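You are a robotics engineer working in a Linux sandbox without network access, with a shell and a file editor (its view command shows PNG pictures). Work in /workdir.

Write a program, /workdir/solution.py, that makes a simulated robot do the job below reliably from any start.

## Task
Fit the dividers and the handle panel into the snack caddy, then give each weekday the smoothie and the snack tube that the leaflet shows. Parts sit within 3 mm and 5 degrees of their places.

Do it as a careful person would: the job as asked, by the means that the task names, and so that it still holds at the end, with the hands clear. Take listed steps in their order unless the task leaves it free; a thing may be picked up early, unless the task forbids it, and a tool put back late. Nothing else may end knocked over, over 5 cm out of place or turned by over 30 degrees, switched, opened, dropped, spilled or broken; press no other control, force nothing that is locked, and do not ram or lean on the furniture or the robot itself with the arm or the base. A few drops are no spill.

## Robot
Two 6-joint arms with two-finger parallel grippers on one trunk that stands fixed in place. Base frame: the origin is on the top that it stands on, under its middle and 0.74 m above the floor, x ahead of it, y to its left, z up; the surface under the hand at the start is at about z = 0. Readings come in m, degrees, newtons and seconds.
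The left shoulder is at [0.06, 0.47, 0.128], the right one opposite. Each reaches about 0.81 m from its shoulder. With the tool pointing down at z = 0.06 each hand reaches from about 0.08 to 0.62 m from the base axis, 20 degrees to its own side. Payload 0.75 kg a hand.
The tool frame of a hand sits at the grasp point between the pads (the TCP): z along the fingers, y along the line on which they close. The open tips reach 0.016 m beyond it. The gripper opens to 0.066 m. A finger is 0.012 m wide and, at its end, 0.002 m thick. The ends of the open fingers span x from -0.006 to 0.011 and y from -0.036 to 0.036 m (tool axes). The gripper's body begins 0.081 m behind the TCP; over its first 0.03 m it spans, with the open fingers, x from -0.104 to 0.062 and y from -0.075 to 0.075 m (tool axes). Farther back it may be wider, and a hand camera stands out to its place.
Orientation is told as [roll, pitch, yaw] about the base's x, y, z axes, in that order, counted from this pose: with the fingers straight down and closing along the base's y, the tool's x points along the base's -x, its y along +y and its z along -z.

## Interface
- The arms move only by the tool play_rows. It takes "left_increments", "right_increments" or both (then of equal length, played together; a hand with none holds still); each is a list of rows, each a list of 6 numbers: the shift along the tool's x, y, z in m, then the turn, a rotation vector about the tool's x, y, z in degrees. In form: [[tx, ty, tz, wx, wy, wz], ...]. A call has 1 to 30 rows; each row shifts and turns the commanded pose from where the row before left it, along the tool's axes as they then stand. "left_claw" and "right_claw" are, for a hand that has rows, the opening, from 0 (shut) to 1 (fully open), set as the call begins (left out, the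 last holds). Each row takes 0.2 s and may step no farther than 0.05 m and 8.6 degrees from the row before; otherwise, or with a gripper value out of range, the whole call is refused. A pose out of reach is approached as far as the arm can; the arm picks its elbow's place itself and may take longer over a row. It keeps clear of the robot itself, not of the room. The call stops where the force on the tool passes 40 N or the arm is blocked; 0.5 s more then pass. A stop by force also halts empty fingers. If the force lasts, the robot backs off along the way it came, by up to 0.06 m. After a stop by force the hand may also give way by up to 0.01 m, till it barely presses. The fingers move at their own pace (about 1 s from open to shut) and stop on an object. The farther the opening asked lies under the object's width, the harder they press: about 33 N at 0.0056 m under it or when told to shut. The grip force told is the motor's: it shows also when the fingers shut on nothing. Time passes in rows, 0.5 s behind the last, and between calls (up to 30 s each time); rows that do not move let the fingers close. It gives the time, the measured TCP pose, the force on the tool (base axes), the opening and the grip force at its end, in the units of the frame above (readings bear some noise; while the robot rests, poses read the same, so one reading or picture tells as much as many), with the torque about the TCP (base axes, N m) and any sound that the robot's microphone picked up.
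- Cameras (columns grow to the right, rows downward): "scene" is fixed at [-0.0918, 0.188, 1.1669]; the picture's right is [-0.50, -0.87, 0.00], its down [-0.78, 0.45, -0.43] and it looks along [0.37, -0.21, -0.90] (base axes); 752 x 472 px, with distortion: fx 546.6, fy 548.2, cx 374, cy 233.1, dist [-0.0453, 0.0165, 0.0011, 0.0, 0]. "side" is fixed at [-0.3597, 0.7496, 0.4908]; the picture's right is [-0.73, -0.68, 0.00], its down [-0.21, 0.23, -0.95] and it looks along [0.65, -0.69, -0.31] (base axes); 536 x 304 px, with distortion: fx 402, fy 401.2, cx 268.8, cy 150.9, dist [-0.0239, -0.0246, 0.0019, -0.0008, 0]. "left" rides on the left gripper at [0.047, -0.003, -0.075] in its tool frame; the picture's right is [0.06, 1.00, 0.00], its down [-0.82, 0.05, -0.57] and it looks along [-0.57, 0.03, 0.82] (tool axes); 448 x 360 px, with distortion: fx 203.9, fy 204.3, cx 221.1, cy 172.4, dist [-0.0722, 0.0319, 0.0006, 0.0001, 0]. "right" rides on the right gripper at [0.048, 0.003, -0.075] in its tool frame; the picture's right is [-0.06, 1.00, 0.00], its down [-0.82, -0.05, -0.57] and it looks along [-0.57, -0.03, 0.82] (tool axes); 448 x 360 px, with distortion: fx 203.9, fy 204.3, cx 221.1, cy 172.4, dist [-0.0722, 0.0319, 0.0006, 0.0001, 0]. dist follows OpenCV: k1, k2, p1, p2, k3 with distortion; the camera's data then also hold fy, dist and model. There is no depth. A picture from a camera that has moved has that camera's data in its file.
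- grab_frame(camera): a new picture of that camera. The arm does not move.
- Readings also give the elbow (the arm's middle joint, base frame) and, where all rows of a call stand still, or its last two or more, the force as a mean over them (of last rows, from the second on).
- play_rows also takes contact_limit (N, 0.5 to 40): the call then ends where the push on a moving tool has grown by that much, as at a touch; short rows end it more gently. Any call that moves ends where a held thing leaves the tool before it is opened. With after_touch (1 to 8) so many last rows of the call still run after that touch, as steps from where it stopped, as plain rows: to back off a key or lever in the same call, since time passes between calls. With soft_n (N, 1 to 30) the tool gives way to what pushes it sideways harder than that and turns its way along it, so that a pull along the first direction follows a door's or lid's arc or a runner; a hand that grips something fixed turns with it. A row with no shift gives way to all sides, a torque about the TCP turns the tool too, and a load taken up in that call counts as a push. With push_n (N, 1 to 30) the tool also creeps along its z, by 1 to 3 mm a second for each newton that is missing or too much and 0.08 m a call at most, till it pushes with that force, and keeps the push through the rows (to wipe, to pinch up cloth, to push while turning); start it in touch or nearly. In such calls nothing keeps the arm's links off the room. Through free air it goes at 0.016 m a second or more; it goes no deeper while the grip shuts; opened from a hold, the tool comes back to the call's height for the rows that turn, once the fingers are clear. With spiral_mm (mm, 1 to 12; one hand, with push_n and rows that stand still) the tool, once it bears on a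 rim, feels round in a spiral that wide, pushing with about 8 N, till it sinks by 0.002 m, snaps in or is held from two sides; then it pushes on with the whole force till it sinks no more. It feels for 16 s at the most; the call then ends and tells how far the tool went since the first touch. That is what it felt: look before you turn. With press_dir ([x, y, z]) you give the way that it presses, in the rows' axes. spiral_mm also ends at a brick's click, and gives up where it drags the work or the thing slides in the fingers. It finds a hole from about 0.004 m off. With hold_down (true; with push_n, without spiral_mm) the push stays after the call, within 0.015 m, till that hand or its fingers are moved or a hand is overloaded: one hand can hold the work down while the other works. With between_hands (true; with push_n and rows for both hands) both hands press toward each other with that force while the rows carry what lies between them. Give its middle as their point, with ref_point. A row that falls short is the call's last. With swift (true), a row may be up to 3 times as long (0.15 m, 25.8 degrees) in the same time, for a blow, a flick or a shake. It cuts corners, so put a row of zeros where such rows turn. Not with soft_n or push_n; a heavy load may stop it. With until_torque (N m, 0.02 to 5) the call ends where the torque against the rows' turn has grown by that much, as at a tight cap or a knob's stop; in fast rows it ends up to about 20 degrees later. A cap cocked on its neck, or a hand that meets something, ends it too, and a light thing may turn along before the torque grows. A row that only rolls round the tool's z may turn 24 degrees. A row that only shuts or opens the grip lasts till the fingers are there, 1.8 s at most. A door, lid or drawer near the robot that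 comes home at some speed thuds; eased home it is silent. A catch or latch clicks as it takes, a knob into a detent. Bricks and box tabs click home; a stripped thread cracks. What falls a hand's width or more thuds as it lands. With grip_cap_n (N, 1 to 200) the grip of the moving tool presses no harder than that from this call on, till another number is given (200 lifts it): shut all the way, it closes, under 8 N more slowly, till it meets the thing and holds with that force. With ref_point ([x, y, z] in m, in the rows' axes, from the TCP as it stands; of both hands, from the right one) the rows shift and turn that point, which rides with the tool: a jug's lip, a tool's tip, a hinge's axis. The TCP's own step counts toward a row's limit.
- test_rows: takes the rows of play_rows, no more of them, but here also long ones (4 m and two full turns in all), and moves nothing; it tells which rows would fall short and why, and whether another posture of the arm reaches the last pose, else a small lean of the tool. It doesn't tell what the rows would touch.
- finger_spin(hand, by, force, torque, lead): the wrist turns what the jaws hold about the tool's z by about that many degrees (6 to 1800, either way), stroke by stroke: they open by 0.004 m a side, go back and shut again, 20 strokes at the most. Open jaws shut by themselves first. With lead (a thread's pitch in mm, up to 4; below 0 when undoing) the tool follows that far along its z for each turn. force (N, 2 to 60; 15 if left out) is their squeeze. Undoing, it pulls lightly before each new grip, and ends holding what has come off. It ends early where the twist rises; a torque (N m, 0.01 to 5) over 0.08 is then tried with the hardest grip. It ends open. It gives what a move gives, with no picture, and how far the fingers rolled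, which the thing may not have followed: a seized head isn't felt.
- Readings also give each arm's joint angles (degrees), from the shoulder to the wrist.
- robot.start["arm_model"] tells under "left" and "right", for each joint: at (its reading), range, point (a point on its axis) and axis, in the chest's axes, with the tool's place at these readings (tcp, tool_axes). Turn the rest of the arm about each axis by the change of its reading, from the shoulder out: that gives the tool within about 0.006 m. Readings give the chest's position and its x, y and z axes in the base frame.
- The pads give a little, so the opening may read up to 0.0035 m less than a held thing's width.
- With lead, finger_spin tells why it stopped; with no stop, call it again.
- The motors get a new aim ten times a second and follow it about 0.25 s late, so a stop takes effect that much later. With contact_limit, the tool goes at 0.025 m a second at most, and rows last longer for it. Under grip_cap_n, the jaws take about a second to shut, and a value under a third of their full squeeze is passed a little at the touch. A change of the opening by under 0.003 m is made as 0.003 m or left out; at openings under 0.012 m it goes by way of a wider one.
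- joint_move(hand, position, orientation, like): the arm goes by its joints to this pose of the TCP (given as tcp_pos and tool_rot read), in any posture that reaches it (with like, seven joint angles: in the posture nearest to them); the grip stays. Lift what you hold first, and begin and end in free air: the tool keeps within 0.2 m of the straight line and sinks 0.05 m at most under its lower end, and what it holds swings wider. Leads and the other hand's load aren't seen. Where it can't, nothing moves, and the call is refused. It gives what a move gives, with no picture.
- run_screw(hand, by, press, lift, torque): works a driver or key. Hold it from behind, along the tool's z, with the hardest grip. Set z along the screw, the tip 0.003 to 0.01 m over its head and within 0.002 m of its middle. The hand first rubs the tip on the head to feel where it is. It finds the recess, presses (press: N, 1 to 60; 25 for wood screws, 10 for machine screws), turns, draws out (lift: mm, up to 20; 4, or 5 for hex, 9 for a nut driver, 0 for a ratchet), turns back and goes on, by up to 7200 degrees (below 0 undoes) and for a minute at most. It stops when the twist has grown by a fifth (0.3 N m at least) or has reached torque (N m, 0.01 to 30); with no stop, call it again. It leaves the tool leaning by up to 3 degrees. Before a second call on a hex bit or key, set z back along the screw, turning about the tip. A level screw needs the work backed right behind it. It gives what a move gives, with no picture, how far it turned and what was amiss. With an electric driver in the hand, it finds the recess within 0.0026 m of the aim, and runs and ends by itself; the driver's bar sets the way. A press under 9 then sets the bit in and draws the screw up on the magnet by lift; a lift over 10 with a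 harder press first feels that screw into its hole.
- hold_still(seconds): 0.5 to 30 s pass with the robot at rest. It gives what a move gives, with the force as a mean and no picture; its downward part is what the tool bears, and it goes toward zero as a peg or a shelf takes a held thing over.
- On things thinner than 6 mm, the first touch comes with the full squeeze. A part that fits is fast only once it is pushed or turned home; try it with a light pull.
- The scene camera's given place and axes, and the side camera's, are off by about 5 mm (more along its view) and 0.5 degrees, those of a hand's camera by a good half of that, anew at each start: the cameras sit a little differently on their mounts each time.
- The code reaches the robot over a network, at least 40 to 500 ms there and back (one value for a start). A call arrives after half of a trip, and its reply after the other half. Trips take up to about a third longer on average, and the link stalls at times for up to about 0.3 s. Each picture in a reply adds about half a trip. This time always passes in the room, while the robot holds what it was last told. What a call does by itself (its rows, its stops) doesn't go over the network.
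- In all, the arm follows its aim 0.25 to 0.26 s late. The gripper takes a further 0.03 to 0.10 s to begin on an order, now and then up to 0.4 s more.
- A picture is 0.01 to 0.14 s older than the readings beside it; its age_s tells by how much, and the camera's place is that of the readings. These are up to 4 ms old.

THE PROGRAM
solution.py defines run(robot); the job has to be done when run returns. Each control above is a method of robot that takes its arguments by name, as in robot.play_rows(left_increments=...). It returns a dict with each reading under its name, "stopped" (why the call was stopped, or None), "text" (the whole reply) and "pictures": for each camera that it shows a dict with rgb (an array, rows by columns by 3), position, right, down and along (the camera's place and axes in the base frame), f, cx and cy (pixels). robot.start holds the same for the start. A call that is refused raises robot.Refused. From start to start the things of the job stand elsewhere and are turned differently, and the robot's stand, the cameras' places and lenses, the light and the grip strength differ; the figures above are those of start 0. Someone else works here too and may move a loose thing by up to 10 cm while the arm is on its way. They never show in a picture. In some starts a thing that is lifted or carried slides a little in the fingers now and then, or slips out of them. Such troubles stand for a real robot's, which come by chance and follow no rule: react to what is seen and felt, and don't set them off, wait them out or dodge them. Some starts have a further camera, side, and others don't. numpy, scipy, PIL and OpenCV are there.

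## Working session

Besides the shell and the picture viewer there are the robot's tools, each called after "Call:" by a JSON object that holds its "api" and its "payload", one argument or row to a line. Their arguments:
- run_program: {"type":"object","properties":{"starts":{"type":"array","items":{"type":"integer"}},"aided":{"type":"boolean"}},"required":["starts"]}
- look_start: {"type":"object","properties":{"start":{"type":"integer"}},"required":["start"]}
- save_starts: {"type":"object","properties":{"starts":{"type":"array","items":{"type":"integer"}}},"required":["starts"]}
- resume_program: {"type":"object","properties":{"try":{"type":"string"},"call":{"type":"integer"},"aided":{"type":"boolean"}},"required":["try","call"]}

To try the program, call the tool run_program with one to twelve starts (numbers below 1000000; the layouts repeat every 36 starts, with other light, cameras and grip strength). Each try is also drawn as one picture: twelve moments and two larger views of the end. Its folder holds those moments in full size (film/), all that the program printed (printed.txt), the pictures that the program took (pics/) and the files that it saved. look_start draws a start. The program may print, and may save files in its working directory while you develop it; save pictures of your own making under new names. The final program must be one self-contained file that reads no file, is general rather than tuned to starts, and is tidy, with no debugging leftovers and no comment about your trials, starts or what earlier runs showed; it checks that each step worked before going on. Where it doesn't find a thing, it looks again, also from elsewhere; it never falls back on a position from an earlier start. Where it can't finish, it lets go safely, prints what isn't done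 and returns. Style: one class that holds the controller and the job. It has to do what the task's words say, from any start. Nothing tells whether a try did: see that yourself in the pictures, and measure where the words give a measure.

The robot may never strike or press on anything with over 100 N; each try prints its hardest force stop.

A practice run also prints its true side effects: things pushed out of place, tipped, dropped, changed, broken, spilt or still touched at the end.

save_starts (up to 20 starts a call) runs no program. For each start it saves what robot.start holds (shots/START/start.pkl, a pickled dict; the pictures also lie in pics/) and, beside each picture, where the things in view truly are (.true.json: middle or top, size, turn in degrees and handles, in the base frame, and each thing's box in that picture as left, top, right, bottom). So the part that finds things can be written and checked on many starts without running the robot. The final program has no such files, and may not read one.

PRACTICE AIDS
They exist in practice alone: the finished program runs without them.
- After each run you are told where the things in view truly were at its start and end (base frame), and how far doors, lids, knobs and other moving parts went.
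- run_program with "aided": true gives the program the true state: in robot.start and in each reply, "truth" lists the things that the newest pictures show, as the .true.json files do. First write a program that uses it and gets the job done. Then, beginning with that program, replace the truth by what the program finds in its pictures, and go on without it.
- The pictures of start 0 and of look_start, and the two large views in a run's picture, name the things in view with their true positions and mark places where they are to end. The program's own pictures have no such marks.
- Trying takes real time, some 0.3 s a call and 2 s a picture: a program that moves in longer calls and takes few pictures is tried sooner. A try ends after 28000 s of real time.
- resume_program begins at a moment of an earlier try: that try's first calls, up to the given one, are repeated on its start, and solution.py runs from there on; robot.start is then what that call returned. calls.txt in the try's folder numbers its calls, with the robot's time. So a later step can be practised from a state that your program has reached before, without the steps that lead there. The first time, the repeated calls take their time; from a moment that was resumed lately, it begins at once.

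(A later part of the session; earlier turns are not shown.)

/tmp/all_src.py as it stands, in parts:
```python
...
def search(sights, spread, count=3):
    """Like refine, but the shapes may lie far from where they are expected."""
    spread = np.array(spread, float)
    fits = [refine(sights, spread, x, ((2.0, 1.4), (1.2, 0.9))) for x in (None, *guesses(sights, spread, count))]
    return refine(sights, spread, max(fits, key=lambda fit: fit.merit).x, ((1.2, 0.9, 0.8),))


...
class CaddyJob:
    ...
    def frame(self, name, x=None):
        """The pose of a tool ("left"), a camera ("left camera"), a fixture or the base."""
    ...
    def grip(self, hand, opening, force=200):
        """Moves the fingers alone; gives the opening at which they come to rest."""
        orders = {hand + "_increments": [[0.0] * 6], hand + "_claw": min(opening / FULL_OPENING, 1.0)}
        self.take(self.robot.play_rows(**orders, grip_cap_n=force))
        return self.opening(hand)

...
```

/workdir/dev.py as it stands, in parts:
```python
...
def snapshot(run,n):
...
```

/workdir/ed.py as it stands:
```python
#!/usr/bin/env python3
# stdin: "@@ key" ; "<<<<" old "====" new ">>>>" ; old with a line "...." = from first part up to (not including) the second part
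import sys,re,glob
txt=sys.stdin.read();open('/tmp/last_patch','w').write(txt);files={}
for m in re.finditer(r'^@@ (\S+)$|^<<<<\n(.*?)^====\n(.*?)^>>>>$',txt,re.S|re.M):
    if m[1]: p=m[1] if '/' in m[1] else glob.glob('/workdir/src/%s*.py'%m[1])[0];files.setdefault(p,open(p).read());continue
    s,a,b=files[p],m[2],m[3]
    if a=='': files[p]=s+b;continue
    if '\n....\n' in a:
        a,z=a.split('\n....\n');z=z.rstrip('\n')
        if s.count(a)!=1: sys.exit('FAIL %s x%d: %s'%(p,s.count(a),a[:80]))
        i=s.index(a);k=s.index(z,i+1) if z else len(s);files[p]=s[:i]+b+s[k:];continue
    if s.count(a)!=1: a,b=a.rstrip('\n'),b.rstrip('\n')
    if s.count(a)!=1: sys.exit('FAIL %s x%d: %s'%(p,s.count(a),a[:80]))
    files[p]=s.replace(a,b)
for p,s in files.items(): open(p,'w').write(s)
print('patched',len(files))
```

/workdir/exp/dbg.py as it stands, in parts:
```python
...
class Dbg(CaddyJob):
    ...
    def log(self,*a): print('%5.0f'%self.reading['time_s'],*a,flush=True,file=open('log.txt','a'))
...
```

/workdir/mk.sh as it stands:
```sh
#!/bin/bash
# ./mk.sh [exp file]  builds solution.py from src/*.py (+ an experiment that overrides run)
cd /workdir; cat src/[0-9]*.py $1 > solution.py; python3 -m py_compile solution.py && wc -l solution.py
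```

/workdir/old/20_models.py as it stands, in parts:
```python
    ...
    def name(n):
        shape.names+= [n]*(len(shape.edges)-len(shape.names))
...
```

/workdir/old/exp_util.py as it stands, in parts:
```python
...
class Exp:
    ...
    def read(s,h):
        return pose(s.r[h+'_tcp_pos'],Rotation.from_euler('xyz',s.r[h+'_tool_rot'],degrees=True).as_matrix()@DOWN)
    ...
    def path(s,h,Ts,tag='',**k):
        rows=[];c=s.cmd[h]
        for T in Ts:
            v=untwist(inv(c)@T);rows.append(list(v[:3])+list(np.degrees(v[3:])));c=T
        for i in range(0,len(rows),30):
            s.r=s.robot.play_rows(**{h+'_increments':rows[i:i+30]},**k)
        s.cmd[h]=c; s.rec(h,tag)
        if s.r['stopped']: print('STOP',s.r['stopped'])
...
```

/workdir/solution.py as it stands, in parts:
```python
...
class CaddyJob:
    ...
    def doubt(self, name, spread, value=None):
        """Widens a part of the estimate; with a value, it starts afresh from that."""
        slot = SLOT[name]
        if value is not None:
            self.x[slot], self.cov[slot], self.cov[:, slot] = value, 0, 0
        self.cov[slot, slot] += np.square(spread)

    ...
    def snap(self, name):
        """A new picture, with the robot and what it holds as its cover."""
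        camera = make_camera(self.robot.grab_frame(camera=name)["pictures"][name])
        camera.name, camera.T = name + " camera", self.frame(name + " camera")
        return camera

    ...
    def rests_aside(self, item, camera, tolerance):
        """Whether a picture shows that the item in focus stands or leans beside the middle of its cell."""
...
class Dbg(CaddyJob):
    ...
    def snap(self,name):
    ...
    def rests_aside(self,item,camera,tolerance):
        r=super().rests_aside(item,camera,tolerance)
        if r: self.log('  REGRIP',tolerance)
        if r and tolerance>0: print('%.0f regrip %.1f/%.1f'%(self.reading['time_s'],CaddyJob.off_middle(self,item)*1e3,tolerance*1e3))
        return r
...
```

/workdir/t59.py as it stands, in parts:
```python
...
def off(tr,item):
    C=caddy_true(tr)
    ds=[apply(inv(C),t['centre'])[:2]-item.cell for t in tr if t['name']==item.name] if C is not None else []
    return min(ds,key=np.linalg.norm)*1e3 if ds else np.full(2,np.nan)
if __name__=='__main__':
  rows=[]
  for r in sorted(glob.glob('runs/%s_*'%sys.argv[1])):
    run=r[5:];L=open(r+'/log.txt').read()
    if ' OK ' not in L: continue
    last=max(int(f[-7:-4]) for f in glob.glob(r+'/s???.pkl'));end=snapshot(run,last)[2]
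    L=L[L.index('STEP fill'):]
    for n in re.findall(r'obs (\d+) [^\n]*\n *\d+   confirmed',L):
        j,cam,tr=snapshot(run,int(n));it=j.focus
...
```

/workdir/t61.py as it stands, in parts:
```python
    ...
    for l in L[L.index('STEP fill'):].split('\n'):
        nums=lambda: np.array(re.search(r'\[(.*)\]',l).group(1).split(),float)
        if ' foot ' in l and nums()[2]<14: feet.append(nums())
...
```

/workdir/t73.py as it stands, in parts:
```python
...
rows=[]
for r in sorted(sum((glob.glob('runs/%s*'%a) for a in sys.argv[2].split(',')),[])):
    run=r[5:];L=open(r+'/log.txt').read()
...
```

```bash
cd /workdir && cat > t82.py <<'E'
# per rest look: estimate and truth (caddy axes), low or high
exec(open("t59.py").read().split("if __name__")[0])
np.set_printoptions(precision=1,suppress=True);rows=[]
for r in sorted(sum((glob.glob('runs/%s*'%a) for a in sys.argv[1].split(',')),[])):
    if not os.path.isdir(r): continue
    run=r[5:];L=open(r+'/log.txt').read()
    if 'STEP fill' not in L: continue
    last=max(int(f.split('/s')[-1][:-4]) for f in glob.glob(r+'/s[0-9]*.pkl'));end=snapshot(run,last)[2];line=''
    for l in L[L.index('STEP fill'):].split('\n'):
        if ' rest ' in l:
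            n=int(l.split()[2]);j,cam,tr=snapshot(run,n);it=j.focus;est=np.array(re.search(r'\[(.*)\]',l).group(1).split(),float)
            high=j.frame(cam.name.split()[0])[2,3]>it.size.height+0.03
            line+=' | %d%s %s t%s'%(n,'H' if high else 'L',est,off(tr,it));rows.append((high,est,off(tr,it)))
        if 'confirmed' in l and line:
            e=off(end,it)
            if len(sys.argv)>2 or np.linalg.norm(e)>2: print(run[9:],it.name[:3],it.hold.grip.lean,line,'END',e)
            line=''
for h in(0,1):
    d=np.array([np.linalg.norm(a-b) for k,a,b in rows if k==h]);print(h,len(d),np.nanpercentile(d,[50,90,100]))
E
sed -i '2a import os' t82.py; python3 t82.py 039_start877706 all; python3 t82.py 039
```

```text
877706 blu -10  | 88L [-0.6 -1.1] t[-0.5 -1.4] | 89H [-0.7 -1.2] t[-0.5 -1.4] | 93L [2.  1.9] t[1.4 2.2] | 95L [-0.5  0.1] t[-1.   0.8] | 96H [-0.5 -0. ] t[-1.   0.8] END [-1.   0.8]
877706 man 10  | 105L [-1.  -0.3] t[-1.  -1.1] | 106H [-1.  -0.5] t[-1.  -1.1] | 110L [0.2 1.7] t[-0.5  0.8] | 111H [0.1 1.5] t[-0.5  0.8] END [-0.5  0.8]
877706 str 10  | 121L [0.9 0.3] t[ 1.4 -0. ] | 122H [1.  0.2] t[ 1.4 -0. ] | 125L [-1.   0.9] t[-0.6  0.5] | 126H [-0.7  0.8] t[-0.6  0.5] END [-0.6  0.5]
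877706 pis 10  | 141L [-0.2  0.5] t[-0.3  0.2] | 142H [-0.1  0.7] t[-0.3  0.2] | 144L [ 0.3 -0.1] t[ 0.7 -0.1] | 145H [0.3 0.1] t[ 0.7 -0.1] END [ 0.7 -0.1]
877706 cas -10  | 154L [-0.3  0.1] t[-0.4 -0.1] | 155H [-0.7 -0.1] t[-0.4 -0.1] | 157L [-2.3 -0.1] t[-3.5 -0.4] | 159L [-0.8  0.4] t[-1.3  0.1] | 160H [-1.5 -0.1] t[-1.3  0.1] END [-1.3  0.1]
877706 rai 20  | 170L [1.2 0.1] t[ 1.2 -0. ] | 171H [1.3 0.3] t[ 1.2 -0. ] | 173L [ 0.1 -0.1] t[0.2 0.2] | 174H [0.2 0.1] t[0.2 0.2] END [0.2 0.2]
877706 alm 0  | 183L [0.4 0.8] t[0.6 1.5] | 184H [0.2 0.8] t[0.6 1.5] | 186L [0.7 1. ] t[0.6 1.5] | 187H [0.5 1. ] t[0.6 1.5] END [0.6 1.5]
877706 man 0  | 215L [-0.4 -0.1] t[-1.1  0.4] | 216H [-0.4 -0.2] t[-1.1  0.4] | 218L [-0.1 -0. ] t[-0.1  0.2] | 219H [-0.1  0.1] t[-0.1  0.2] END [-0.1  0.2]
877706 apr 10  | 237L [-0.3 -0.7] t[ 0.2 -0.1] | 238H [-0.4 -0.6] t[ 0.2 -0.1] | 240L [ 0.1 -0.2] t[0.4 0.9] | 241H [ 0.1 -0.1] t[0.4 0.9] END [0.4 0.9]
877706 str 20  | 250L [0.9 0. ] t[ 0.8 -0.3] | 251H [0.7 0.1] t[ 0.8 -0.3] | 253L [ 0.1 -1.7] t[-0.7 -2. ] | 254H [ 0.5 -2.3] t[ 0.  -3.3] END [ 0.  -3.3]
0 22 [0.6 1.1 1.3]
1 20 [0.5 0.9 1.1]
877706 str 20  | 250L [0.9 0. ] t[ 0.8 -0.3] | 251H [0.7 0.1] t[ 0.8 -0.3] | 253L [ 0.1 -1.7] t[-0.7 -2. ] | 254H [ 0.5 -2.3] t[ 0.  -3.3] END [ 0.  -3.3]
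90290 blu 0  | 85L [-0.3 -0.5] t[-0.5 -1. ] | 86H [-0.5 -0.7] t[-0.5 -1. ] | 89L [-0.7  1.7] t[-0.4  2.1] | 90H [-0.8  1.7] t[-0.4  2.1] END [-0.4  2.1]
90290 man 10  | 140L [1.1 0. ] t[ 0.7 -0.3] | 141H [ 1.1 -0.1] t[ 0.7 -0.3] | 143L [1.7 0. ] t[ 1.7 -0. ] | 144H [1.9 0. ] t[ 1.7 -0. ] END [ 2. -1.]
0 98 [0.7 1.2 1.6]
1 80 [0.6 1.2 1.7]
```

```bash
cd /workdir && ./ed.py <<'E'
@@ 70
<<<<
        for tolerance in (0.002, 0.002, 0.002, 0.0024, np.inf):
====
        for tolerance in (0.0018, 0.0018, 0.002, 0.0024, np.inf):
>>>>
<<<<
                self.doubt("focus", (0.0007, 0.0007, 0, 0, 0, 0))
                if not self.rests_aside(item, self.snap(hand), tolerance + 0.0004):
====
                self.doubt("focus", (0.0007, 0.0007, 0, 0, 0, 0))
                if not self.rests_aside(item, self.snap(hand), tolerance):
>>>>
E
./mk.sh && python3 lint.py; awk 'length>120' solution.py; grep -c "^class " solution.py; grep -n "truth\|open(\|pickle" solution.py; cp solution.py old/solution_clean_c.py; rm -rf old/src_c; cp -r src old/src_c
```

```text
patched 1
2356 solution.py
unused top ['run']
CaddyJob unused methods ['__init__']
unknown self set()
persist undefined {'trouble'} unused set() shadows set()
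run undefined {'trouble'} unused set() shadows set()
1
```

Call:
{"api": "run_program", "payload": {
  "starts": [452659,324183,44049,90966,705695,530647,122016,664330,958873,404219,280312,739945]
}}

```text
start 452659: the program ran to its end; ended at 681 s after 447 calls; force stops 0; side effects: none; picture: runs/040_start452659/film.png
truly, at the start (base frame, m): snack caddy middle [0.231, -0.008, 0.028], turned 22.0 degrees; divider middle [0.293, 0.342, 0.034], turned 0.0 degrees; divider middle [0.293, 0.282, 0.034], turned 0.0 degrees; divider middle [0.293, 0.222, 0.034], turned 0.0 degrees; divider middle [0.293, 0.162, 0.034], turned 0.0 degrees; handle panel middle [0.408, 0.252, 0.072], turned -90.0 degrees; strawberry smoothie middle [0.414, -0.307, 0.059], turned 106.0 degrees; mango smoothie middle [0.323, -0.195, 0.05], turned -49.0 degrees; blueberry smoothie middle [0.409, -0.17, 0.05], turned 85.0 degrees; strawberry smoothie middle [0.237, -0.444, 0.059], turned -78.0 degrees; mango smoothie middle [0.408, -0.381, 0.059], turned -69.0 degrees; raisin tube middle [0.071, -0.34, 0.041], turned 79.0 degrees; pistachio tube middle [0.333, -0.381, 0.05], turned -84.0 degrees; apricot tube middle [0.079, -0.266, 0.041], turned 166.0 degrees; cashew tube middle [0.226, -0.239, 0.05], turned 45.0 degrees; almond tube middle [0.437, -0.238, 0.05], turned 109.0 degrees
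truly, at the end (base frame, m): snack caddy middle [0.232, -0.012, 0.028], turned 22.0 degrees; divider middle [0.162, -0.04, 0.031], turned -68.0 degrees; divider middle [0.208, -0.021, 0.031], turned -68.0 degrees; divider middle [0.255, -0.003, 0.031], turned -68.0 degrees; divider middle [0.302, 0.016, 0.031], turned -68.0 degrees; handle panel middle [0.232, -0.012, 0.069], turned -158.0 degrees; strawberry smoothie middle [0.268, 0.03, 0.056], turned 160.0 degrees; mango smoothie middle [0.175, -0.006, 0.056], turned 18.0 degrees; blueberry smoothie middle [0.222, 0.011, 0.056], turned 151.0 degrees; strawberry smoothie middle [0.129, -0.025, 0.056], turned -12.0 degrees; mango smoothie middle [0.316, 0.05, 0.056], turned -32.0 degrees; raisin tube middle [0.149, -0.072, 0.047], turned -95.0 degrees; pistachio tube middle [0.194, -0.054, 0.047], turned -47.0 degrees; apricot tube middle [0.241, -0.037, 0.047], turned -23.0 degrees; cashew tube middle [0.29, -0.017, 0.047], turned -10.0 degrees; almond tube middle [0.335, 0.002, 0.047], turned -124.0 degrees

start 324183: the program ran to its end; ended at 803 s after 513 calls; force stops 0; side effects: none; picture: runs/040_start324183/film.png
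truly, at the start (base frame, m): snack caddy middle [0.22, -0.078, 0.028], turned -160.0 degrees; divider middle [0.236, 0.335, 0.034], turned 20.0 degrees; divider middle [0.256, 0.278, 0.034], turned 20.0 degrees; divider middle [0.277, 0.222, 0.034], turned 20.0 degrees; divider middle [0.297, 0.165, 0.034], turned 20.0 degrees; handle panel middle [0.375, 0.289, 0.072], turned -70.0 degrees; strawberry smoothie middle [0.434, -0.173, 0.05], turned -19.0 degrees; mango smoothie middle [0.333, -0.249, 0.059], turned -96.0 degrees; blueberry smoothie middle [0.507, -0.323, 0.019], turned -91.0 degrees; strawberry smoothie middle [0.327, -0.447, 0.059], turned 116.0 degrees; mango smoothie middle [0.416, -0.422, 0.059], turned -64.0 degrees; raisin tube middle [0.175, -0.267, 0.041], turned -105.0 degrees; pistachio tube middle [0.333, -0.381, 0.05], turned -84.0 degrees; apricot tube middle [0.158, -0.357, 0.041], turned -51.0 degrees; cashew tube middle [0.409, -0.257, 0.05], turned 158.0 degrees; almond tube middle [0.258, -0.249, 0.05], turned -108.0 degrees
truly, at the end (base frame, m): snack caddy middle [0.204, -0.067, 0.028], turned -140.0 degrees; divider middle [0.148, -0.116, 0.031], turned -50.0 degrees; divider middle [0.185, -0.084, 0.031], turned -50.0 degrees; divider middle [0.223, -0.052, 0.031], turned -50.0 degrees; divider middle [0.261, -0.019, 0.031], turned -49.0 degrees; handle panel middle [0.205, -0.067, 0.069], turned 41.0 degrees; strawberry smoothie middle [0.183, -0.12, 0.056], turned -129.0 degrees; mango smoothie middle [0.259, -0.055, 0.056], turned -176.0 degrees; blueberry smoothie middle [0.22, -0.087, 0.056], turned 105.0 degrees; strawberry smoothie middle [0.298, -0.022, 0.056], turned 173.0 degrees; mango smoothie middle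 [0.145, -0.151, 0.056], turned -8.0 degrees; raisin tube middle [0.264, 0.017, 0.047], turned -80.0 degrees; pistachio tube middle [0.227, -0.014, 0.047], turned 0.0 degrees; apricot tube middle [0.188, -0.049, 0.047], turned -10.0 degrees; cashew tube middle [0.15, -0.081, 0.047], turned 109.0 degrees; almond tube middle [0.112, -0.112, 0.047], turned -158.0 degrees

start 44049: the program ran to its end; ended at 744 s after 484 calls; force stops 0; side effects: none; picture: runs/040_start44049/film.png
truly, at the start (base frame, m): snack caddy middle [0.348, -0.049, 0.028], turned -58.0 degrees; divider middle [0.293, 0.342, 0.034], turned 0.0 degrees; divider middle [0.293, 0.282, 0.034], turned 0.0 degrees; divider middle [0.293, 0.222, 0.034], turned 0.0 degrees; divider middle [0.293, 0.162, 0.034], turned 0.0 degrees; handle panel middle [0.408, 0.252, 0.072], turned -90.0 degrees; strawberry smoothie middle [0.408, -0.315, 0.059], turned -105.0 degrees; mango smoothie middle [0.333, -0.249, 0.059], turned -96.0 degrees; blueberry smoothie middle [0.432, -0.247, 0.059], turned 128.0 degrees; strawberry smoothie middle [0.255, -0.471, 0.059], turned 12.0 degrees; mango smoothie middle [0.442, -0.416, 0.059], turned 152.0 degrees; raisin tube middle [0.135, -0.313, 0.041], turned 106.0 degrees; pistachio tube middle [0.381, -0.403, 0.05], turned -106.0 degrees; apricot tube middle [0.237, -0.39, 0.05], turned 141.0 degrees; cashew tube middle [0.333, -0.315, 0.05], turned -100.0 degrees; almond tube middle [0.236, -0.241, 0.05], turned 85.0 degrees
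truly, at the end (base frame, m): snack caddy middle [0.345, -0.041, 0.028], turned -57.0 degrees; divider middle [0.304, 0.021, 0.031], turned -147.0 degrees; divider middle [0.331, -0.02, 0.031], turned -146.0 degrees; divider middle [0.359, -0.063, 0.031], turned -147.0 degrees; divider middle [0.386, -0.104, 0.031], turned -147.0 degrees; handle panel middle [0.345, -0.042, 0.069], turned 124.0 degrees; strawberry smoothie middle [0.394, -0.069, 0.056], turned -117.0 degrees; mango smoothie middle [0.339, 0.014, 0.056], turned -81.0 degrees; blueberry smoothie middle [0.366, -0.027, 0.056], turned 132.0 degrees; strawberry smoothie middle [0.311, 0.055, 0.056], turned 105.0 degrees; mango smoothie middle [0.422, -0.11, 0.056], turned 170.0 degrees; raisin tube middle [0.269, 0.028, 0.047], turned -115.0 degrees; pistachio tube middle [0.296, -0.014, 0.047], turned -118.0 degrees; apricot tube middle [0.323, -0.056, 0.047], turned 97.0 degrees; cashew tube middle [0.351, -0.098, 0.047], turned -68.0 degrees; almond tube middle [0.378, -0.139, 0.047], turned -136.0 degrees

start 90966: the program ran to its end; ended at 709 s after 479 calls; force stops 0; side effects: none; picture: runs/040_start90966/film.png
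truly, at the start (base frame, m): snack caddy middle [0.243, -0.075, 0.028], turned -179.0 degrees; divider middle [0.293, 0.342, 0.034], turned 0.0 degrees; divider middle [0.293, 0.282, 0.034], turned 0.0 degrees; divider middle [0.293, 0.222, 0.034], turned 0.0 degrees; divider middle [0.293, 0.162, 0.034], turned 0.0 degrees; handle panel middle [0.408, 0.252, 0.072], turned -90.0 degrees; strawberry smoothie middle [0.426, -0.181, 0.05], turned 61.0 degrees; mango smoothie middle [0.322, -0.233, 0.059], turned 36.0 degrees; blueberry smoothie middle [0.428, -0.269, 0.059], turned -108.0 degrees; strawberry smoothie middle [0.253, -0.552, 0.019], turned 176.0 degrees; mango smoothie middle [0.434, -0.378, 0.059], turned -37.0 degrees; raisin tube middle [0.137, -0.304, 0.041], turned 3.0 degrees; pistachio tube middle [0.312, -0.411, 0.05], turned -146.0 degrees; apricot tube middle [0.256, -0.32, 0.05], turned 76.0 degrees; cashew tube middle [0.353, -0.309, 0.05], turned -85.0 degrees; almond tube middle [0.258, -0.249, 0.05], turned -108.0 degrees
truly, at the end (base frame, m): snack caddy middle [0.216, -0.016, 0.028], turned -177.0 degrees; divider middle [0.141, -0.02, 0.031], turned -87.0 degrees; divider middle [0.191, -0.017, 0.031], turned -87.0 degrees; divider middle [0.241, -0.014, 0.031], turned -87.0 degrees; divider middle [0.291, -0.013, 0.031], turned -87.0 degrees; handle panel middle [0.216, -0.016, 0.069], turned -177.0 degrees; strawberry smoothie middle [0.168, -0.043, 0.056], turned 93.0 degrees; mango smoothie middle [0.268, -0.039, 0.056], turned 82.0 degrees; blueberry smoothie middle [0.218, -0.041, 0.056], turned -45.0 degrees; strawberry smoothie middle [0.317, -0.038, 0.056], turned -151.0 degrees; mango smoothie middle [0.117, -0.046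, 0.056], turned 40.0 degrees; raisin tube middle [0.314, 0.015, 0.047], turned 170.0 degrees; pistachio tube middle [0.265, 0.012, 0.047], turned -98.0 degrees; apricot tube middle [0.215, 0.009, 0.047], turned 139.0 degrees; cashew tube middle [0.166, 0.007, 0.047], turned 7.0 degrees; almond tube middle [0.115, 0.005, 0.047], turned -16.0 degrees
Looking again, as the caddy is not where it was.

start 705695: the program ran to its end; ended at 1013 s after 573 calls; force stops 0; side effects: none; picture: runs/040_start705695/film.png
truly, at the start (base frame, m): snack caddy middle [0.297, -0.059, 0.028], turned 7.0 degrees; divider middle [0.293, 0.342, 0.034], turned 0.0 degrees; divider middle [0.293, 0.282, 0.034], turned 0.0 degrees; divider middle [0.293, 0.222, 0.034], turned 0.0 degrees; divider middle [0.293, 0.162, 0.034], turned 0.0 degrees; handle panel middle [0.408, 0.252, 0.072], turned -90.0 degrees; strawberry smoothie middle [0.515, -0.306, 0.019], turned 91.0 degrees; mango smoothie middle [0.333, -0.249, 0.059], turned -96.0 degrees; blueberry smoothie middle [0.426, -0.227, 0.059], turned -122.0 degrees; strawberry smoothie middle [0.436, -0.446, 0.059], turned 105.0 degrees; mango smoothie middle [0.234, -0.183, 0.05], turned -108.0 degrees; raisin tube middle [0.286, -0.35, 0.05], turned -145.0 degrees; pistachio tube middle [0.324, -0.432, 0.05], turned 70.0 degrees; apricot tube middle [0.135, -0.272, 0.041], turned -109.0 degrees; cashew tube middle [0.378, -0.306, 0.05], turned -15.0 degrees; almond tube middle [0.225, -0.251, 0.05], turned 145.0 degrees
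truly, at the end (base frame, m): snack caddy middle [0.296, -0.03, 0.028], turned -4.0 degrees; divider middle [0.221, -0.025, 0.031], turned -93.0 degrees; divider middle [0.27, -0.029, 0.031], turned -93.0 degrees; divider middle [0.321, -0.032, 0.031], turned -94.0 degrees; divider middle [0.37, -0.035, 0.031], turned -94.0 degrees; handle panel middle [0.296, -0.03, 0.069], turned 176.0 degrees; strawberry smoothie middle [0.346, -0.007, 0.056], turned -45.0 degrees; mango smoothie middle [0.246, -0.002, 0.056], turned -27.0 degrees; blueberry smoothie middle [0.297, -0.004, 0.056], turned -64.0 degrees; strawberry smoothie middle [0.198, 0.002, 0.056], turned 131.0 degrees; mango smoothie middle [0.397, -0.011, 0.056], turned -112.0 degrees; raisin tube middle [0.195, -0.05, 0.047], turned 152.0 degrees; pistachio tube middle [0.244, -0.053, 0.047], turned 98.0 degrees; apricot tube middle [0.293, -0.055, 0.047], turned 53.0 degrees; cashew tube middle [0.344, -0.058, 0.047], turned 87.0 degrees; almond tube middle [0.394, -0.061, 0.047], turned -7.0 degrees
Looking again, as the right arm does not get to its goal.

start 530647: the program ran to its end; ended at 872 s after 486 calls; force stops 0; side effects: none; picture: runs/040_start530647/film.png
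truly, at the start (base frame, m): snack caddy middle [0.296, -0.058, 0.028], turned -18.0 degrees; divider middle [0.231, 0.334, 0.034], turned 21.0 degrees; divider middle [0.252, 0.278, 0.034], turned 21.0 degrees; divider middle [0.274, 0.222, 0.034], turned 21.0 degrees; divider middle [0.296, 0.167, 0.034], turned 21.0 degrees; handle panel middle [0.37, 0.292, 0.072], turned -69.0 degrees; strawberry smoothie middle [0.408, -0.315, 0.059], turned -105.0 degrees; mango smoothie middle [0.333, -0.249, 0.059], turned -96.0 degrees; blueberry smoothie middle [0.466, -0.153, 0.019], turned 175.0 degrees; strawberry smoothie middle [0.385, -0.451, 0.059], turned -3.0 degrees; mango smoothie middle [0.408, -0.381, 0.059], turned -69.0 degrees; raisin tube middle [0.116, -0.327, 0.041], turned 108.0 degrees; pistachio tube middle [0.296, -0.419, 0.05], turned 9.0 degrees; apricot tube middle [0.17, -0.31, 0.041], turned -9.0 degrees; cashew tube middle [0.333, -0.315, 0.05], turned -100.0 degrees; almond tube middle [0.248, -0.23, 0.05], turned 58.0 degrees
truly, at the end (base frame, m): snack caddy middle [0.297, -0.056, 0.028], turned -17.0 degrees; divider middle [0.226, -0.034, 0.031], turned -107.0 degrees; divider middle [0.273, -0.049, 0.031], turned -107.0 degrees; divider middle [0.321, -0.064, 0.031], turned -107.0 degrees; divider middle [0.37, -0.078, 0.031], turned -107.0 degrees; handle panel middle [0.298, -0.056, 0.069], turned 163.0 degrees; strawberry smoothie middle [0.353, -0.047, 0.056], turned -77.0 degrees; mango smoothie middle [0.258, -0.015, 0.056], turned -53.0 degrees; blueberry smoothie middle [0.306, -0.032, 0.056], turned 42.0 degrees; strawberry smoothie middle [0.209, -0.001, 0.056], turned 67.0 degrees; mango smoothie middle [0.4, -0.062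, 0.056], turned -68.0 degrees; raisin tube middle [0.194, -0.052, 0.047], turned -134.0 degrees; pistachio tube middle [0.242, -0.066, 0.047], turned 37.0 degrees; apricot tube middle [0.29, -0.081, 0.047], turned -132.0 degrees; cashew tube middle [0.339, -0.095, 0.047], turned -57.0 degrees; almond tube middle [0.384, -0.11, 0.047], turned -18.0 degrees

start 122016: the program crashed; ended at 0 s after 1 calls; force stops 0; side effects: none; picture: runs/040_start122016/film.png
truly, at the start (base frame, m): snack caddy middle [0.244, -0.039, 0.028], turned -136.0 degrees; divider middle [0.293, 0.342, 0.034], turned 0.0 degrees; divider middle [0.293, 0.282, 0.034], turned 0.0 degrees; divider middle [0.293, 0.222, 0.034], turned 0.0 degrees; divider middle [0.293, 0.162, 0.034], turned 0.0 degrees; handle panel middle [0.408, 0.252, 0.072], turned -90.0 degrees; strawberry smoothie middle [0.408, -0.315, 0.059], turned -105.0 degrees; mango smoothie middle [0.332, -0.226, 0.059], turned 73.0 degrees; blueberry smoothie middle [0.408, -0.249, 0.059], turned -87.0 degrees; strawberry smoothie middle [0.402, -0.554, 0.02], turned 3.0 degrees; mango smoothie middle [0.408, -0.381, 0.059], turned -69.0 degrees; raisin tube middle [0.102, -0.279, 0.041], turned -104.0 degrees; pistachio tube middle [0.301, -0.395, 0.05], turned -7.0 degrees; apricot tube middle [0.173, -0.283, 0.041], turned -147.0 degrees; cashew tube middle [0.317, -0.293, 0.05], turned -15.0 degrees; almond tube middle [0.233, -0.418, 0.05], turned 138.0 degrees
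truly, at the end (base frame, m): snack caddy middle [0.244, -0.039, 0.028], turned -136.0 degrees; divider middle [0.293, 0.342, 0.034], turned 0.0 degrees; divider middle [0.293, 0.282, 0.034], turned 0.0 degrees; divider middle [0.293, 0.222, 0.034], turned 0.0 degrees; divider middle [0.293, 0.162, 0.034], turned 0.0 degrees; handle panel middle [0.408, 0.252, 0.072], turned -90.0 degrees; strawberry smoothie middle [0.408, -0.315, 0.059], turned -105.0 degrees; mango smoothie middle [0.332, -0.226, 0.059], turned 73.0 degrees; blueberry smoothie middle [0.408, -0.249, 0.059], turned -87.0 degrees; strawberry smoothie middle [0.402, -0.554, 0.02], turned 3.0 degrees; mango smoothie middle [0.408, -0.381, 0.059], turned -69.0 degrees; raisin tube middle [0.102, -0.279, 0.041], turned -104.0 degrees; pistachio tube middle [0.301, -0.395, 0.05], turned -7.0 degrees; apricot tube middle [0.173, -0.283, 0.041], turned -147.0 degrees; cashew tube middle [0.317, -0.293, 0.05], turned -15.0 degrees; almond tube middle [0.233, -0.418, 0.05], turned 138.0 degrees
Traceback (most recent call last):
  File "solution.py", line 2356, in run
    CaddyJob(robot).run()
    ~~~~~~~~~~~~~~~~~~~^^
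  File "solution.py", line 2343, in run
    self.persist(step, tries)
    ~~~~~~~~~~~~^^^^^^^^^^^^^
  File "solution.py", line 2332, in persist
    return step()
  File "solution.py", line 2230, in get_ready
    self.find("table", self.snap("scene"))
    ~~~~~~~~~^^^^^^^^^^^^^^^^^^^^^^^^^^^^^
  File "solution.py", line 1312, in find
    shape, cover = self.assembly(name, camera)
                   ~~~~~~~~~~~~~^^^^^^^^^^^^^^
  File "solution.py", line 1304, in assembly
    return shape, self.cover(camera, name, *own)
                  ~~~~~~~~~~^^^^^^^^^^^^^^^^^^^^
  File "solution.py", line 1265, in cover
    add_shape(shape, arm_shape(arm.chain, self.joints(hand), self.opening(hand)), back)
                                          ~~~~~~~~~~~^^^^^^
  File "solution.py", line 1156, in joints
    return self.arms[hand].q + x[SLOT[hand]] + x[SLOT[hand + " slack"]]
           ~~~~~~~~~~~~~~~~~~^~~~~~~~~~~~~~~
TypeError: unsupported operand type(s) for +: 'NoneType' and 'float'

start 664330: the program ran to its end; ended at 1018 s after 617 calls; force stops 0; side effects: none; picture: runs/040_start664330/film.png
truly, at the start (base frame, m): snack caddy middle [0.234, -0.045, 0.028], turned -124.0 degrees; divider middle [0.293, 0.342, 0.034], turned 0.0 degrees; divider middle [0.293, 0.282, 0.034], turned 0.0 degrees; divider middle [0.293, 0.222, 0.034], turned 0.0 degrees; divider middle [0.293, 0.162, 0.034], turned 0.0 degrees; handle panel middle [0.408, 0.252, 0.072], turned -90.0 degrees; strawberry smoothie middle [0.433, -0.181, 0.05], turned -46.0 degrees; mango smoothie middle [0.304, -0.255, 0.059], turned 136.0 degrees; blueberry smoothie middle [0.37, -0.247, 0.059], turned -14.0 degrees; strawberry smoothie middle [0.438, -0.554, 0.019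], turned 2.0 degrees; mango smoothie middle [0.513, -0.295, 0.02], turned -87.0 degrees; raisin tube middle [0.153, -0.31, 0.018], turned 92.0 degrees; pistachio tube middle [0.325, -0.409, 0.05], turned -175.0 degrees; apricot tube middle [0.157, -0.356, 0.018], turned -104.0 degrees; cashew tube middle [0.343, -0.327, 0.05], turned -179.0 degrees; almond tube middle [0.238, -0.248, 0.05], turned -92.0 degrees
truly, at the end (base frame, m): snack caddy middle [0.234, -0.048, 0.028], turned -123.0 degrees; divider middle [0.193, -0.111, 0.031], turned -33.0 degrees; divider middle [0.22, -0.069, 0.031], turned -33.0 degrees; divider middle [0.247, -0.027, 0.031], turned -33.0 degrees; divider middle [0.274, 0.014, 0.031], turned -33.0 degrees; handle panel middle [0.234, -0.048, 0.069], turned 57.0 degrees; strawberry smoothie middle [0.227, -0.105, 0.056], turned 41.0 degrees; mango smoothie middle [0.201, -0.145, 0.056], turned 163.0 degrees; blueberry smoothie middle [0.256, -0.063, 0.056], turned -77.0 degrees; strawberry smoothie middle [0.309, 0.023, 0.056], turned 157.0 degrees; mango smoothie middle [0.284, -0.021, 0.056], turned 149.0 degrees; raisin tube middle [0.266, 0.049, 0.047], turned -68.0 degrees; pistachio tube middle [0.24, 0.007, 0.047], turned -58.0 degrees; apricot tube middle [0.213, -0.035, 0.047], turned 8.0 degrees; cashew tube middle [0.185, -0.076, 0.047], turned -46.0 degrees; almond tube middle [0.158, -0.117, 0.047], turned 85.0 degrees
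Looking again, as the right arm does not get to its goal.

start 958873: the program ran to its end; ended at 646 s after 456 calls; force stops 0; side effects: none; picture: runs/040_start958873/film.png
truly, at the start (base frame, m): snack caddy middle [0.239, -0.056, 0.028], turned 63.0 degrees; divider middle [0.293, 0.342, 0.034], turned 0.0 degrees; divider middle [0.293, 0.282, 0.034], turned 0.0 degrees; divider middle [0.293, 0.222, 0.034], turned 0.0 degrees; divider middle [0.293, 0.162, 0.034], turned 0.0 degrees; handle panel middle [0.408, 0.252, 0.072], turned -90.0 degrees; strawberry smoothie middle [0.442, -0.176, 0.05], turned 1.0 degrees; mango smoothie middle [0.333, -0.249, 0.059], turned -96.0 degrees; blueberry smoothie middle [0.423, -0.281, 0.059], turned 130.0 degrees; strawberry smoothie middle [0.424, -0.467, 0.059], turned 82.0 degrees; mango smoothie middle [0.435, -0.399, 0.059], turned -152.0 degrees; raisin tube middle [0.085, -0.272, 0.041], turned 167.0 degrees; pistachio tube middle [0.349, -0.382, 0.05], turned 173.0 degrees; apricot tube middle [0.235, -0.404, 0.05], turned -93.0 degrees; cashew tube middle [0.347, -0.319, 0.05], turned 76.0 degrees; almond tube middle [0.172, -0.238, 0.018], turned -87.0 degrees
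truly, at the end (base frame, m): snack caddy middle [0.238, -0.058, 0.028], turned 63.0 degrees; divider middle [0.204, -0.125, 0.031], turned -27.0 degrees; divider middle [0.226, -0.081, 0.031], turned -27.0 degrees; divider middle [0.248, -0.036, 0.031], turned -27.0 degrees; divider middle [0.271, 0.008, 0.031], turned -27.0 degrees; handle panel middle [0.237, -0.059, 0.069], turned 63.0 degrees; strawberry smoothie middle [0.236, -0.002, 0.056], turned 124.0 degrees; mango smoothie middle [0.191, -0.09, 0.056], turned 27.0 degrees; blueberry smoothie middle [0.214, -0.047, 0.056], turned -106.0 degrees; strawberry smoothie middle [0.17, -0.136, 0.056], turned 160.0 degrees; mango smoothie middle [0.259, 0.043, 0.056], turned -104.0 degrees; raisin tube middle [0.215, -0.158, 0.047], turned -26.0 degrees; pistachio tube middle [0.238, -0.115, 0.047], turned -79.0 degrees; apricot tube middle [0.261, -0.07, 0.047], turned -1.0 degrees; cashew tube middle [0.283, -0.025, 0.047], turned 65.0 degrees; almond tube middle [0.306, 0.018, 0.047], turned -51.0 degrees

start 404219: the program ran to its end; ended at 897 s after 503 calls; force stops 0; side effects: none; picture: runs/040_start404219/film.png
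truly, at the start (base frame, m): snack caddy middle [0.231, -0.055, 0.028], turned 8.0 degrees; divider middle [0.243, 0.342, 0.034], turned 0.0 degrees; divider middle [0.243, 0.282, 0.034], turned 0.0 degrees; divider middle [0.243, 0.222, 0.034], turned 0.0 degrees; divider middle [0.243, 0.162, 0.034], turned 0.0 degrees; handle panel middle [0.358, 0.252, 0.072], turned -90.0 degrees; strawberry smoothie middle [0.39, -0.177, 0.05], turned 26.0 degrees; mango smoothie middle [0.283, -0.249, 0.059], turned -96.0 degrees; blueberry smoothie middle [0.375, -0.286, 0.059], turned 147.0 degrees; strawberry smoothie middle [0.229, -0.454, 0.059], turned -131.0 degrees; mango smoothie middle [0.371, -0.432, 0.059], turned 16.0 degrees; raisin tube middle [0.043, -0.27, 0.041], turned -23.0 degrees; pistachio tube middle [0.39, -0.351, 0.05], turned -178.0 degrees; apricot tube middle [0.218, -0.317, 0.05], turned 75.0 degrees; cashew tube middle [0.283, -0.315, 0.05], turned -100.0 degrees; almond tube middle [0.208, -0.249, 0.05], turned -108.0 degrees
truly, at the end (base frame, m): snack caddy middle [0.23, -0.04, 0.028], turned -1.0 degrees; divider middle [0.156, -0.038, 0.031], turned -91.0 degrees; divider middle [0.206, -0.04, 0.031], turned -91.0 degrees; divider middle [0.256, -0.041, 0.031], turned -91.0 degrees; divider middle [0.306, -0.042, 0.031], turned -91.0 degrees; handle panel middle [0.23, -0.041, 0.069], turned 179.0 degrees; strawberry smoothie middle [0.282, -0.015, 0.056], turned 74.0 degrees; mango smoothie middle [0.181, -0.013, 0.056], turned -55.0 degrees; blueberry smoothie middle [0.232, -0.014, 0.056], turned -149.0 degrees; strawberry smoothie middle [0.131, -0.012, 0.056], turned -37.0 degrees; mango smoothie middle [0.331, -0.017,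 0.056], turned 57.0 degrees; raisin tube middle [0.131, -0.064, 0.047], turned 125.0 degrees; pistachio tube middle [0.179, -0.065, 0.047], turned -134.0 degrees; apricot tube middle [0.23, -0.068, 0.047], turned -13.0 degrees; cashew tube middle [0.28, -0.067, 0.047], turned -14.0 degrees; almond tube middle [0.329, -0.069, 0.047], turned 116.0 degrees

start 280312: the program ran to its end; ended at 968 s after 644 calls; force stops 0; side effects: none; picture: runs/040_start280312/film.png
truly, at the start (base frame, m): snack caddy middle [0.298, -0.028, 0.028], turned 145.0 degrees; divider middle [0.293, 0.342, 0.034], turned 0.0 degrees; divider middle [0.293, 0.282, 0.034], turned 0.0 degrees; divider middle [0.293, 0.222, 0.034], turned 0.0 degrees; divider middle [0.293, 0.162, 0.034], turned 0.0 degrees; handle panel middle [0.408, 0.252, 0.072], turned -90.0 degrees; strawberry smoothie middle [0.408, -0.315, 0.059], turned -105.0 degrees; mango smoothie middle [0.305, -0.241, 0.059], turned 38.0 degrees; blueberry smoothie middle [0.422, -0.186, 0.05], turned 179.0 degrees; strawberry smoothie middle [0.237, -0.447, 0.059], turned -79.0 degrees; mango smoothie middle [0.408, -0.381, 0.059], turned -69.0 degrees; raisin tube middle [0.267, -0.367, 0.05], turned -8.0 degrees; pistachio tube middle [0.333, -0.381, 0.05], turned -84.0 degrees; apricot tube middle [0.071, -0.266, 0.041], turned -20.0 degrees; cashew tube middle [0.333, -0.315, 0.05], turned -100.0 degrees; almond tube middle [0.232, -0.248, 0.05], turned 27.0 degrees
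truly, at the end (base frame, m): snack caddy middle [0.296, -0.023, 0.028], turned 155.0 degrees; divider middle [0.274, -0.012, 0.031], turned -115.0 degrees; divider middle [0.318, -0.034, 0.031], turned -115.0 degrees; divider middle [0.229, 0.008, 0.031], turned -115.0 degrees; divider middle [0.364, -0.056, 0.031], turned -115.0 degrees; handle panel middle [0.296, -0.023, 0.069], turned 155.0 degrees; strawberry smoothie middle [0.24, -0.026, 0.056], turned -87.0 degrees; mango smoothie middle [0.331, -0.067, 0.056], turned 51.0 degrees; blueberry smoothie middle [0.284, -0.047, 0.056], turned -162.0 degrees; strawberry smoothie middle [0.375, -0.09, 0.056], turned -29.0 degrees; mango smoothie middle [0.195, -0.005, 0.056], turned -16.0 degrees; raisin tube middle [0.398, -0.043, 0.047], turned -24.0 degrees; pistachio tube middle [0.352, -0.022, 0.047], turned -81.0 degrees; apricot tube middle [0.307, 0.0, 0.047], turned -49.0 degrees; cashew tube middle [0.262, 0.021, 0.047], turned -36.0 degrees; almond tube middle [0.217, 0.041, 0.047], turned 90.0 degrees
Looking again, as the right arm reports: stopped in row 5 (right hand): the held thing left the tool.
Looking again, as the right arm reports: stopped in row 5 (right hand): the held thing left the tool.

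start 739945: the program ran to its end; ended at 757 s after 505 calls; force stops 0; side effects: none; picture: runs/040_start739945/film.png
truly, at the start (base frame, m): snack caddy middle [0.267, 0.021, 0.028], turned 170.0 degrees; divider middle [0.293, 0.342, 0.034], turned 0.0 degrees; divider middle [0.293, 0.282, 0.034], turned 0.0 degrees; divider middle [0.293, 0.222, 0.034], turned 0.0 degrees; divider middle [0.293, 0.162, 0.034], turned 0.0 degrees; handle panel middle [0.408, 0.252, 0.072], turned -90.0 degrees; strawberry smoothie middle [0.52, -0.391, 0.02], turned 93.0 degrees; mango smoothie middle [0.435, -0.177, 0.05], turned 99.0 degrees; blueberry smoothie middle [0.408, -0.249, 0.059], turned -87.0 degrees; strawberry smoothie middle [0.29, -0.476, 0.059], turned -28.0 degrees; mango smoothie middle [0.394, -0.401, 0.059], turned -4.0 degrees; raisin tube middle [0.162, -0.259, 0.041], turned -157.0 degrees; pistachio tube middle [0.333, -0.381, 0.05], turned -84.0 degrees; apricot tube middle [0.253, -0.35, 0.05], turned 81.0 degrees; cashew tube middle [0.333, -0.315, 0.05], turned -100.0 degrees; almond tube middle [0.29, -0.249, 0.05], turned -112.0 degrees
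truly, at the end (base frame, m): snack caddy middle [0.268, 0.022, 0.028], turned 170.0 degrees; divider middle [0.195, 0.034, 0.031], turned -100.0 degrees; divider middle [0.244, 0.026, 0.031], turned -100.0 degrees; divider middle [0.293, 0.017, 0.031], turned -100.0 degrees; divider middle [0.343, 0.009, 0.031], turned -100.0 degrees; handle panel middle [0.269, 0.022, 0.069], turned 170.0 degrees; strawberry smoothie middle [0.216, 0.005, 0.056], turned 97.0 degrees; mango smoothie middle [0.314, -0.012, 0.056], turned 149.0 degrees; blueberry smoothie middle [0.265, -0.003, 0.056], turned -37.0 degrees; strawberry smoothie middle [0.363, -0.021, 0.056], turned 52.0 degrees; mango smoothie middle [0.165, 0.014, 0.056], turned 62.0 degrees; raisin tube middle [0.373, 0.03, 0.047], turned 15.0 degrees; pistachio tube middle [0.322, 0.038, 0.047], turned -49.0 degrees; apricot tube middle [0.274, 0.046, 0.047], turned 103.0 degrees; cashew tube middle [0.224, 0.057, 0.047], turned -24.0 degrees; almond tube middle [0.175, 0.064, 0.047], turned 60.0 degrees
```

Call:
{"api": "save_starts", "payload": {
  "starts": [122016]
}}

```text
shots/122016: start.pkl, pics/000_scene.true.json, pics/000_right.true.json, pics/000_left.true.json, pics/000_side.true.json
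```

```bash
cd /workdir && grep -n "def make_chain" -A135 src/00_geometry.py; ls runs/040_start90966 runs/040_start90966/film; wc -l runs/040_start90966/calls.txt
```

```text
112:def make_chain(model, chest):
113-    points = np.array(model["point"]) + chest
114-    mirror = np.sign(model["axis"][0][2])
115-    signs = np.array([mirror, 1, 1, mirror, 1, mirror])
116-    q = np.delete(model["at"], 2) * signs
117-    elbow = rot("z", -q[0]) @ (points[3] - points[1])
118-    return Record(shoulder=points[1], signs=signs, limits=np.delete(np.array(model["range"]), 2, axis=0), wall=-1.0,
119-                  upper=np.linalg.norm(elbow), fore=np.linalg.norm(points[5] - points[3]),
120-                  hand=np.linalg.norm(model["tcp"] + chest - points[5]),
121-                  bend=np.degrees(np.arctan2(elbow[0], elbow[2])) - q[1])
122-
123-
124-def links(chain, q):
125-    """Elbow, wrist and tool pose."""
126-    waist = rot("z", q[0])
127-    elbow = chain.shoulder + waist @ rot("y", q[1] + chain.bend)[:, 2] * chain.upper
128-    forearm = waist @ rot("y", q[1] + q[2] - 90)
129-    wrist = elbow + forearm[:, 0] * chain.fore
130-    R = forearm @ rot("x", q[3]) @ rot("y", q[4]) @ rot("x", q[5]) @ LINK_TO_TOOL
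131-    return elbow, wrist, pose(wrist + R[:, 2] * chain.hand, R)
132-
133-
134-def forward(chain, q):
135-    return links(chain, q)[2]
136-
137-
138-def solve(chain, T, near=None):
139-    """Joints for a tool pose, continuing from the joints near if given; None where it is out of reach."""
140-    d = T[:3, 3] - T[:3, 2] * chain.hand - chain.shoulder
141-    span, upper, fore = np.linalg.norm(d), chain.upper, chain.fore
142-    if not 0.08 < span < upper + fore:
143-        return None
144-    at_shoulder = np.arccos((upper ** 2 + span ** 2 - fore ** 2) / (2 * upper * span))
145-    at_elbow = np.arccos((upper ** 2 + fore ** 2 - span ** 2) / (2 * upper * fore))
146-    shoulder = np.degrees(np.arctan2(np.hypot(d[0], d[1]), d[2]) - at_shoulder) - chain.bend
147-    elbow = 180 - np.degrees(at_elbow) + chain.bend
148-    M = (rot("z", bearing(d)) @ rot("y", shoulder + elbow - 90)).T @ T[:3, :3] @ LINK_TO_TOOL.T
149-    pitch = np.degrees(np.arccos(np.clip(M[0, 0], -1, 1)))
150-    q = np.array([bearing(d), shoulder, elbow, bearing((-M[2, 0], M[1, 0])), pitch, bearing((M[0, 2], M[0, 1]))])
151-    return q if near is None else near + wrap(q - near)
152-
153-
154-def wall_room(chain, q):
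155-    """Degrees that the shoulder can swing till the elbow's housing meets the wall on the right."""
156-    sideways = (rot("z", q[0]) @ rot("y", q[1]))[1]
157-    return np.degrees((chain.shoulder[1] + 0.31 * sideways[2] - abs(sideways[:2]) @ (0.03, 0.045) - chain.wall) / 0.31)
158-
159-
160-def off_the_wall(chain, q):
161-    while q is not None and wall_room(chain, q) < 3.1 and q[1] < 0:
162-        q = q + (0, 0.5, -0.5, 0, 0, 0)
163-    return q
164-
165-
166-def joint_room(chain, q):
167-    """Degrees left to the nearest joint limit, to the stretched elbow, to the straight wrist and to the wall."""
168-    if q is None:
169-        return -90.0
170-    return min((q - chain.limits[:, 0]).min(), (chain.limits[:, 1] - q).min(), q[2] - chain.bend - 24, q[4] - 14,
171-               wall_room(chain, q))
172-
173-
174-def foot_gap(chain, T, opening):
175-    """How far a hand at the pose T is from being held off its own foot."""
176-    spread = np.outer(np.sign(HAND_BALLS[:, 1]) * (HAND_BALLS[:, 2] > -0.05), (0, opening / 2, 0))
177-    balls = apply(T, HAND_BALLS[:, :3] + spread) - chain.shoulder * (1, 1, 0)
178-    ways = np.maximum(balls[:, None] - FOOT_POSTS[:, :3], (-1, -1, 0))
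179-    return (np.linalg.norm(ways, axis=2) - FOOT_POSTS[:, 3] - HAND_BALLS[:, 3:]).min()
180-
181-
182-def arm_balls(chain, q):
183-    """Balls (x, y, z, radius) that stand for a forearm and its hand."""
184-    elbow, wrist, T = links(chain, q)
185-    return np.r_[np.linspace((*elbow, 0.04), (*wrist, 0.04), 8), np.c_[apply(T, HAND_BALLS[:, :3]), HAND_BALLS[:, 3]]]
186-
187-
188-def ball_gap(balls, others):
189-    return (np.linalg.norm(balls[:, None, :3] - others[:, :3], axis=2) - balls[:, 3:] - others[:, 3]).min()
190-
191-
192-def give(chain, q):
193-    """For each joint, how far it sags under the arm's weight and how far its friction lets it trail."""
194-    elbow, wrist, T = links(chain, q)
195-    outward = rot("z", q[0])[:, 0]
196-    upper, fore, hand = np.diff([chain.shoulder, elbow, wrist, T[:3, 3]], axis=0) @ outward
197-    sag = np.array([0, 2.85 * upper + 2 * fore + 1.1 * hand, 2 * fore + 1.1 * hand, 0, 1.8 * hand, 0])
198-    return sag, np.array([0.3, 0.17 + 0.45 * abs(sag[1]), 0.42, 0.15, 0.12, 0.3])
199-
200-
201-def reach(chain, T, room=3.0):
202-    """Joints for a tool pose that lies comfortably within reach, else None."""
203-    q = solve(chain, T)
204-    return q if joint_room(chain, q) >= room and foot_gap(chain, T, 0.03) > 0 else None
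205-
206-
207-def straight_way(chain, q, T, step, turn=4.0):
208-    """Joints along the straight way from the joints q to the tool pose T, as far as it is within reach."""
209-    way = [q]
210-    for goal in between(forward(chain, q), T, step, turn):
211-        q = solve(chain, goal, q)
212-        if q is None or (q < chain.limits[:, 0]).any() or (q > chain.limits[:, 1]).any():
213-            break
214-        way.append(q)
215-    return way
216-
217-
218-def way_aloft(chain, q, height):
219-    """Straight up as far as the arm reaches, then on to the height by swinging the shoulder back."""
220-    way, T = [q], forward(chain, q)
221-    while T[2, 3] < height - 1e-4 and len(way) < 40:
222-        higher = off_the_wall(chain, solve(chain, raised(T, min(0.02, height - T[2, 3])), way[-1]))
223-        way.append(higher if joint_room(chain, higher) > 3 else off_the_wall(chain, way[-1] - (0, 2.0, 0, 0, 0, 0)))
224-        T = forward(chain, way[-1])
225-    return way
226-
227-
228-def swung_way(chain, stops, height):
229-    """From one set of joint angles to the next, with the tool never under the height."""
230-    way = []
231-    for a, b in zip(stops, stops[1:]):
232-        way += list(np.linspace(a, b, int(np.linalg.norm((b - a) * (1, 1, 1, 0.6, 0.6, 0.6)) / 5) + 2))[1:]
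233-    return [way_aloft(chain, off_the_wall(chain, q), height)[-1] for q in way]
runs/040_start90966:
calls.txt
film
film.png
pics
printed.txt
solution.py

runs/040_start90966/film:
00_0s.png
01_9s.png
02_28s.png
03_73s.png
04_118s.png
05_166s.png
06_243s.png
07_322s.png
08_427s.png
09_532s.png
10_625s.png
11_709s.png
479 runs/040_start90966/calls.txt
```

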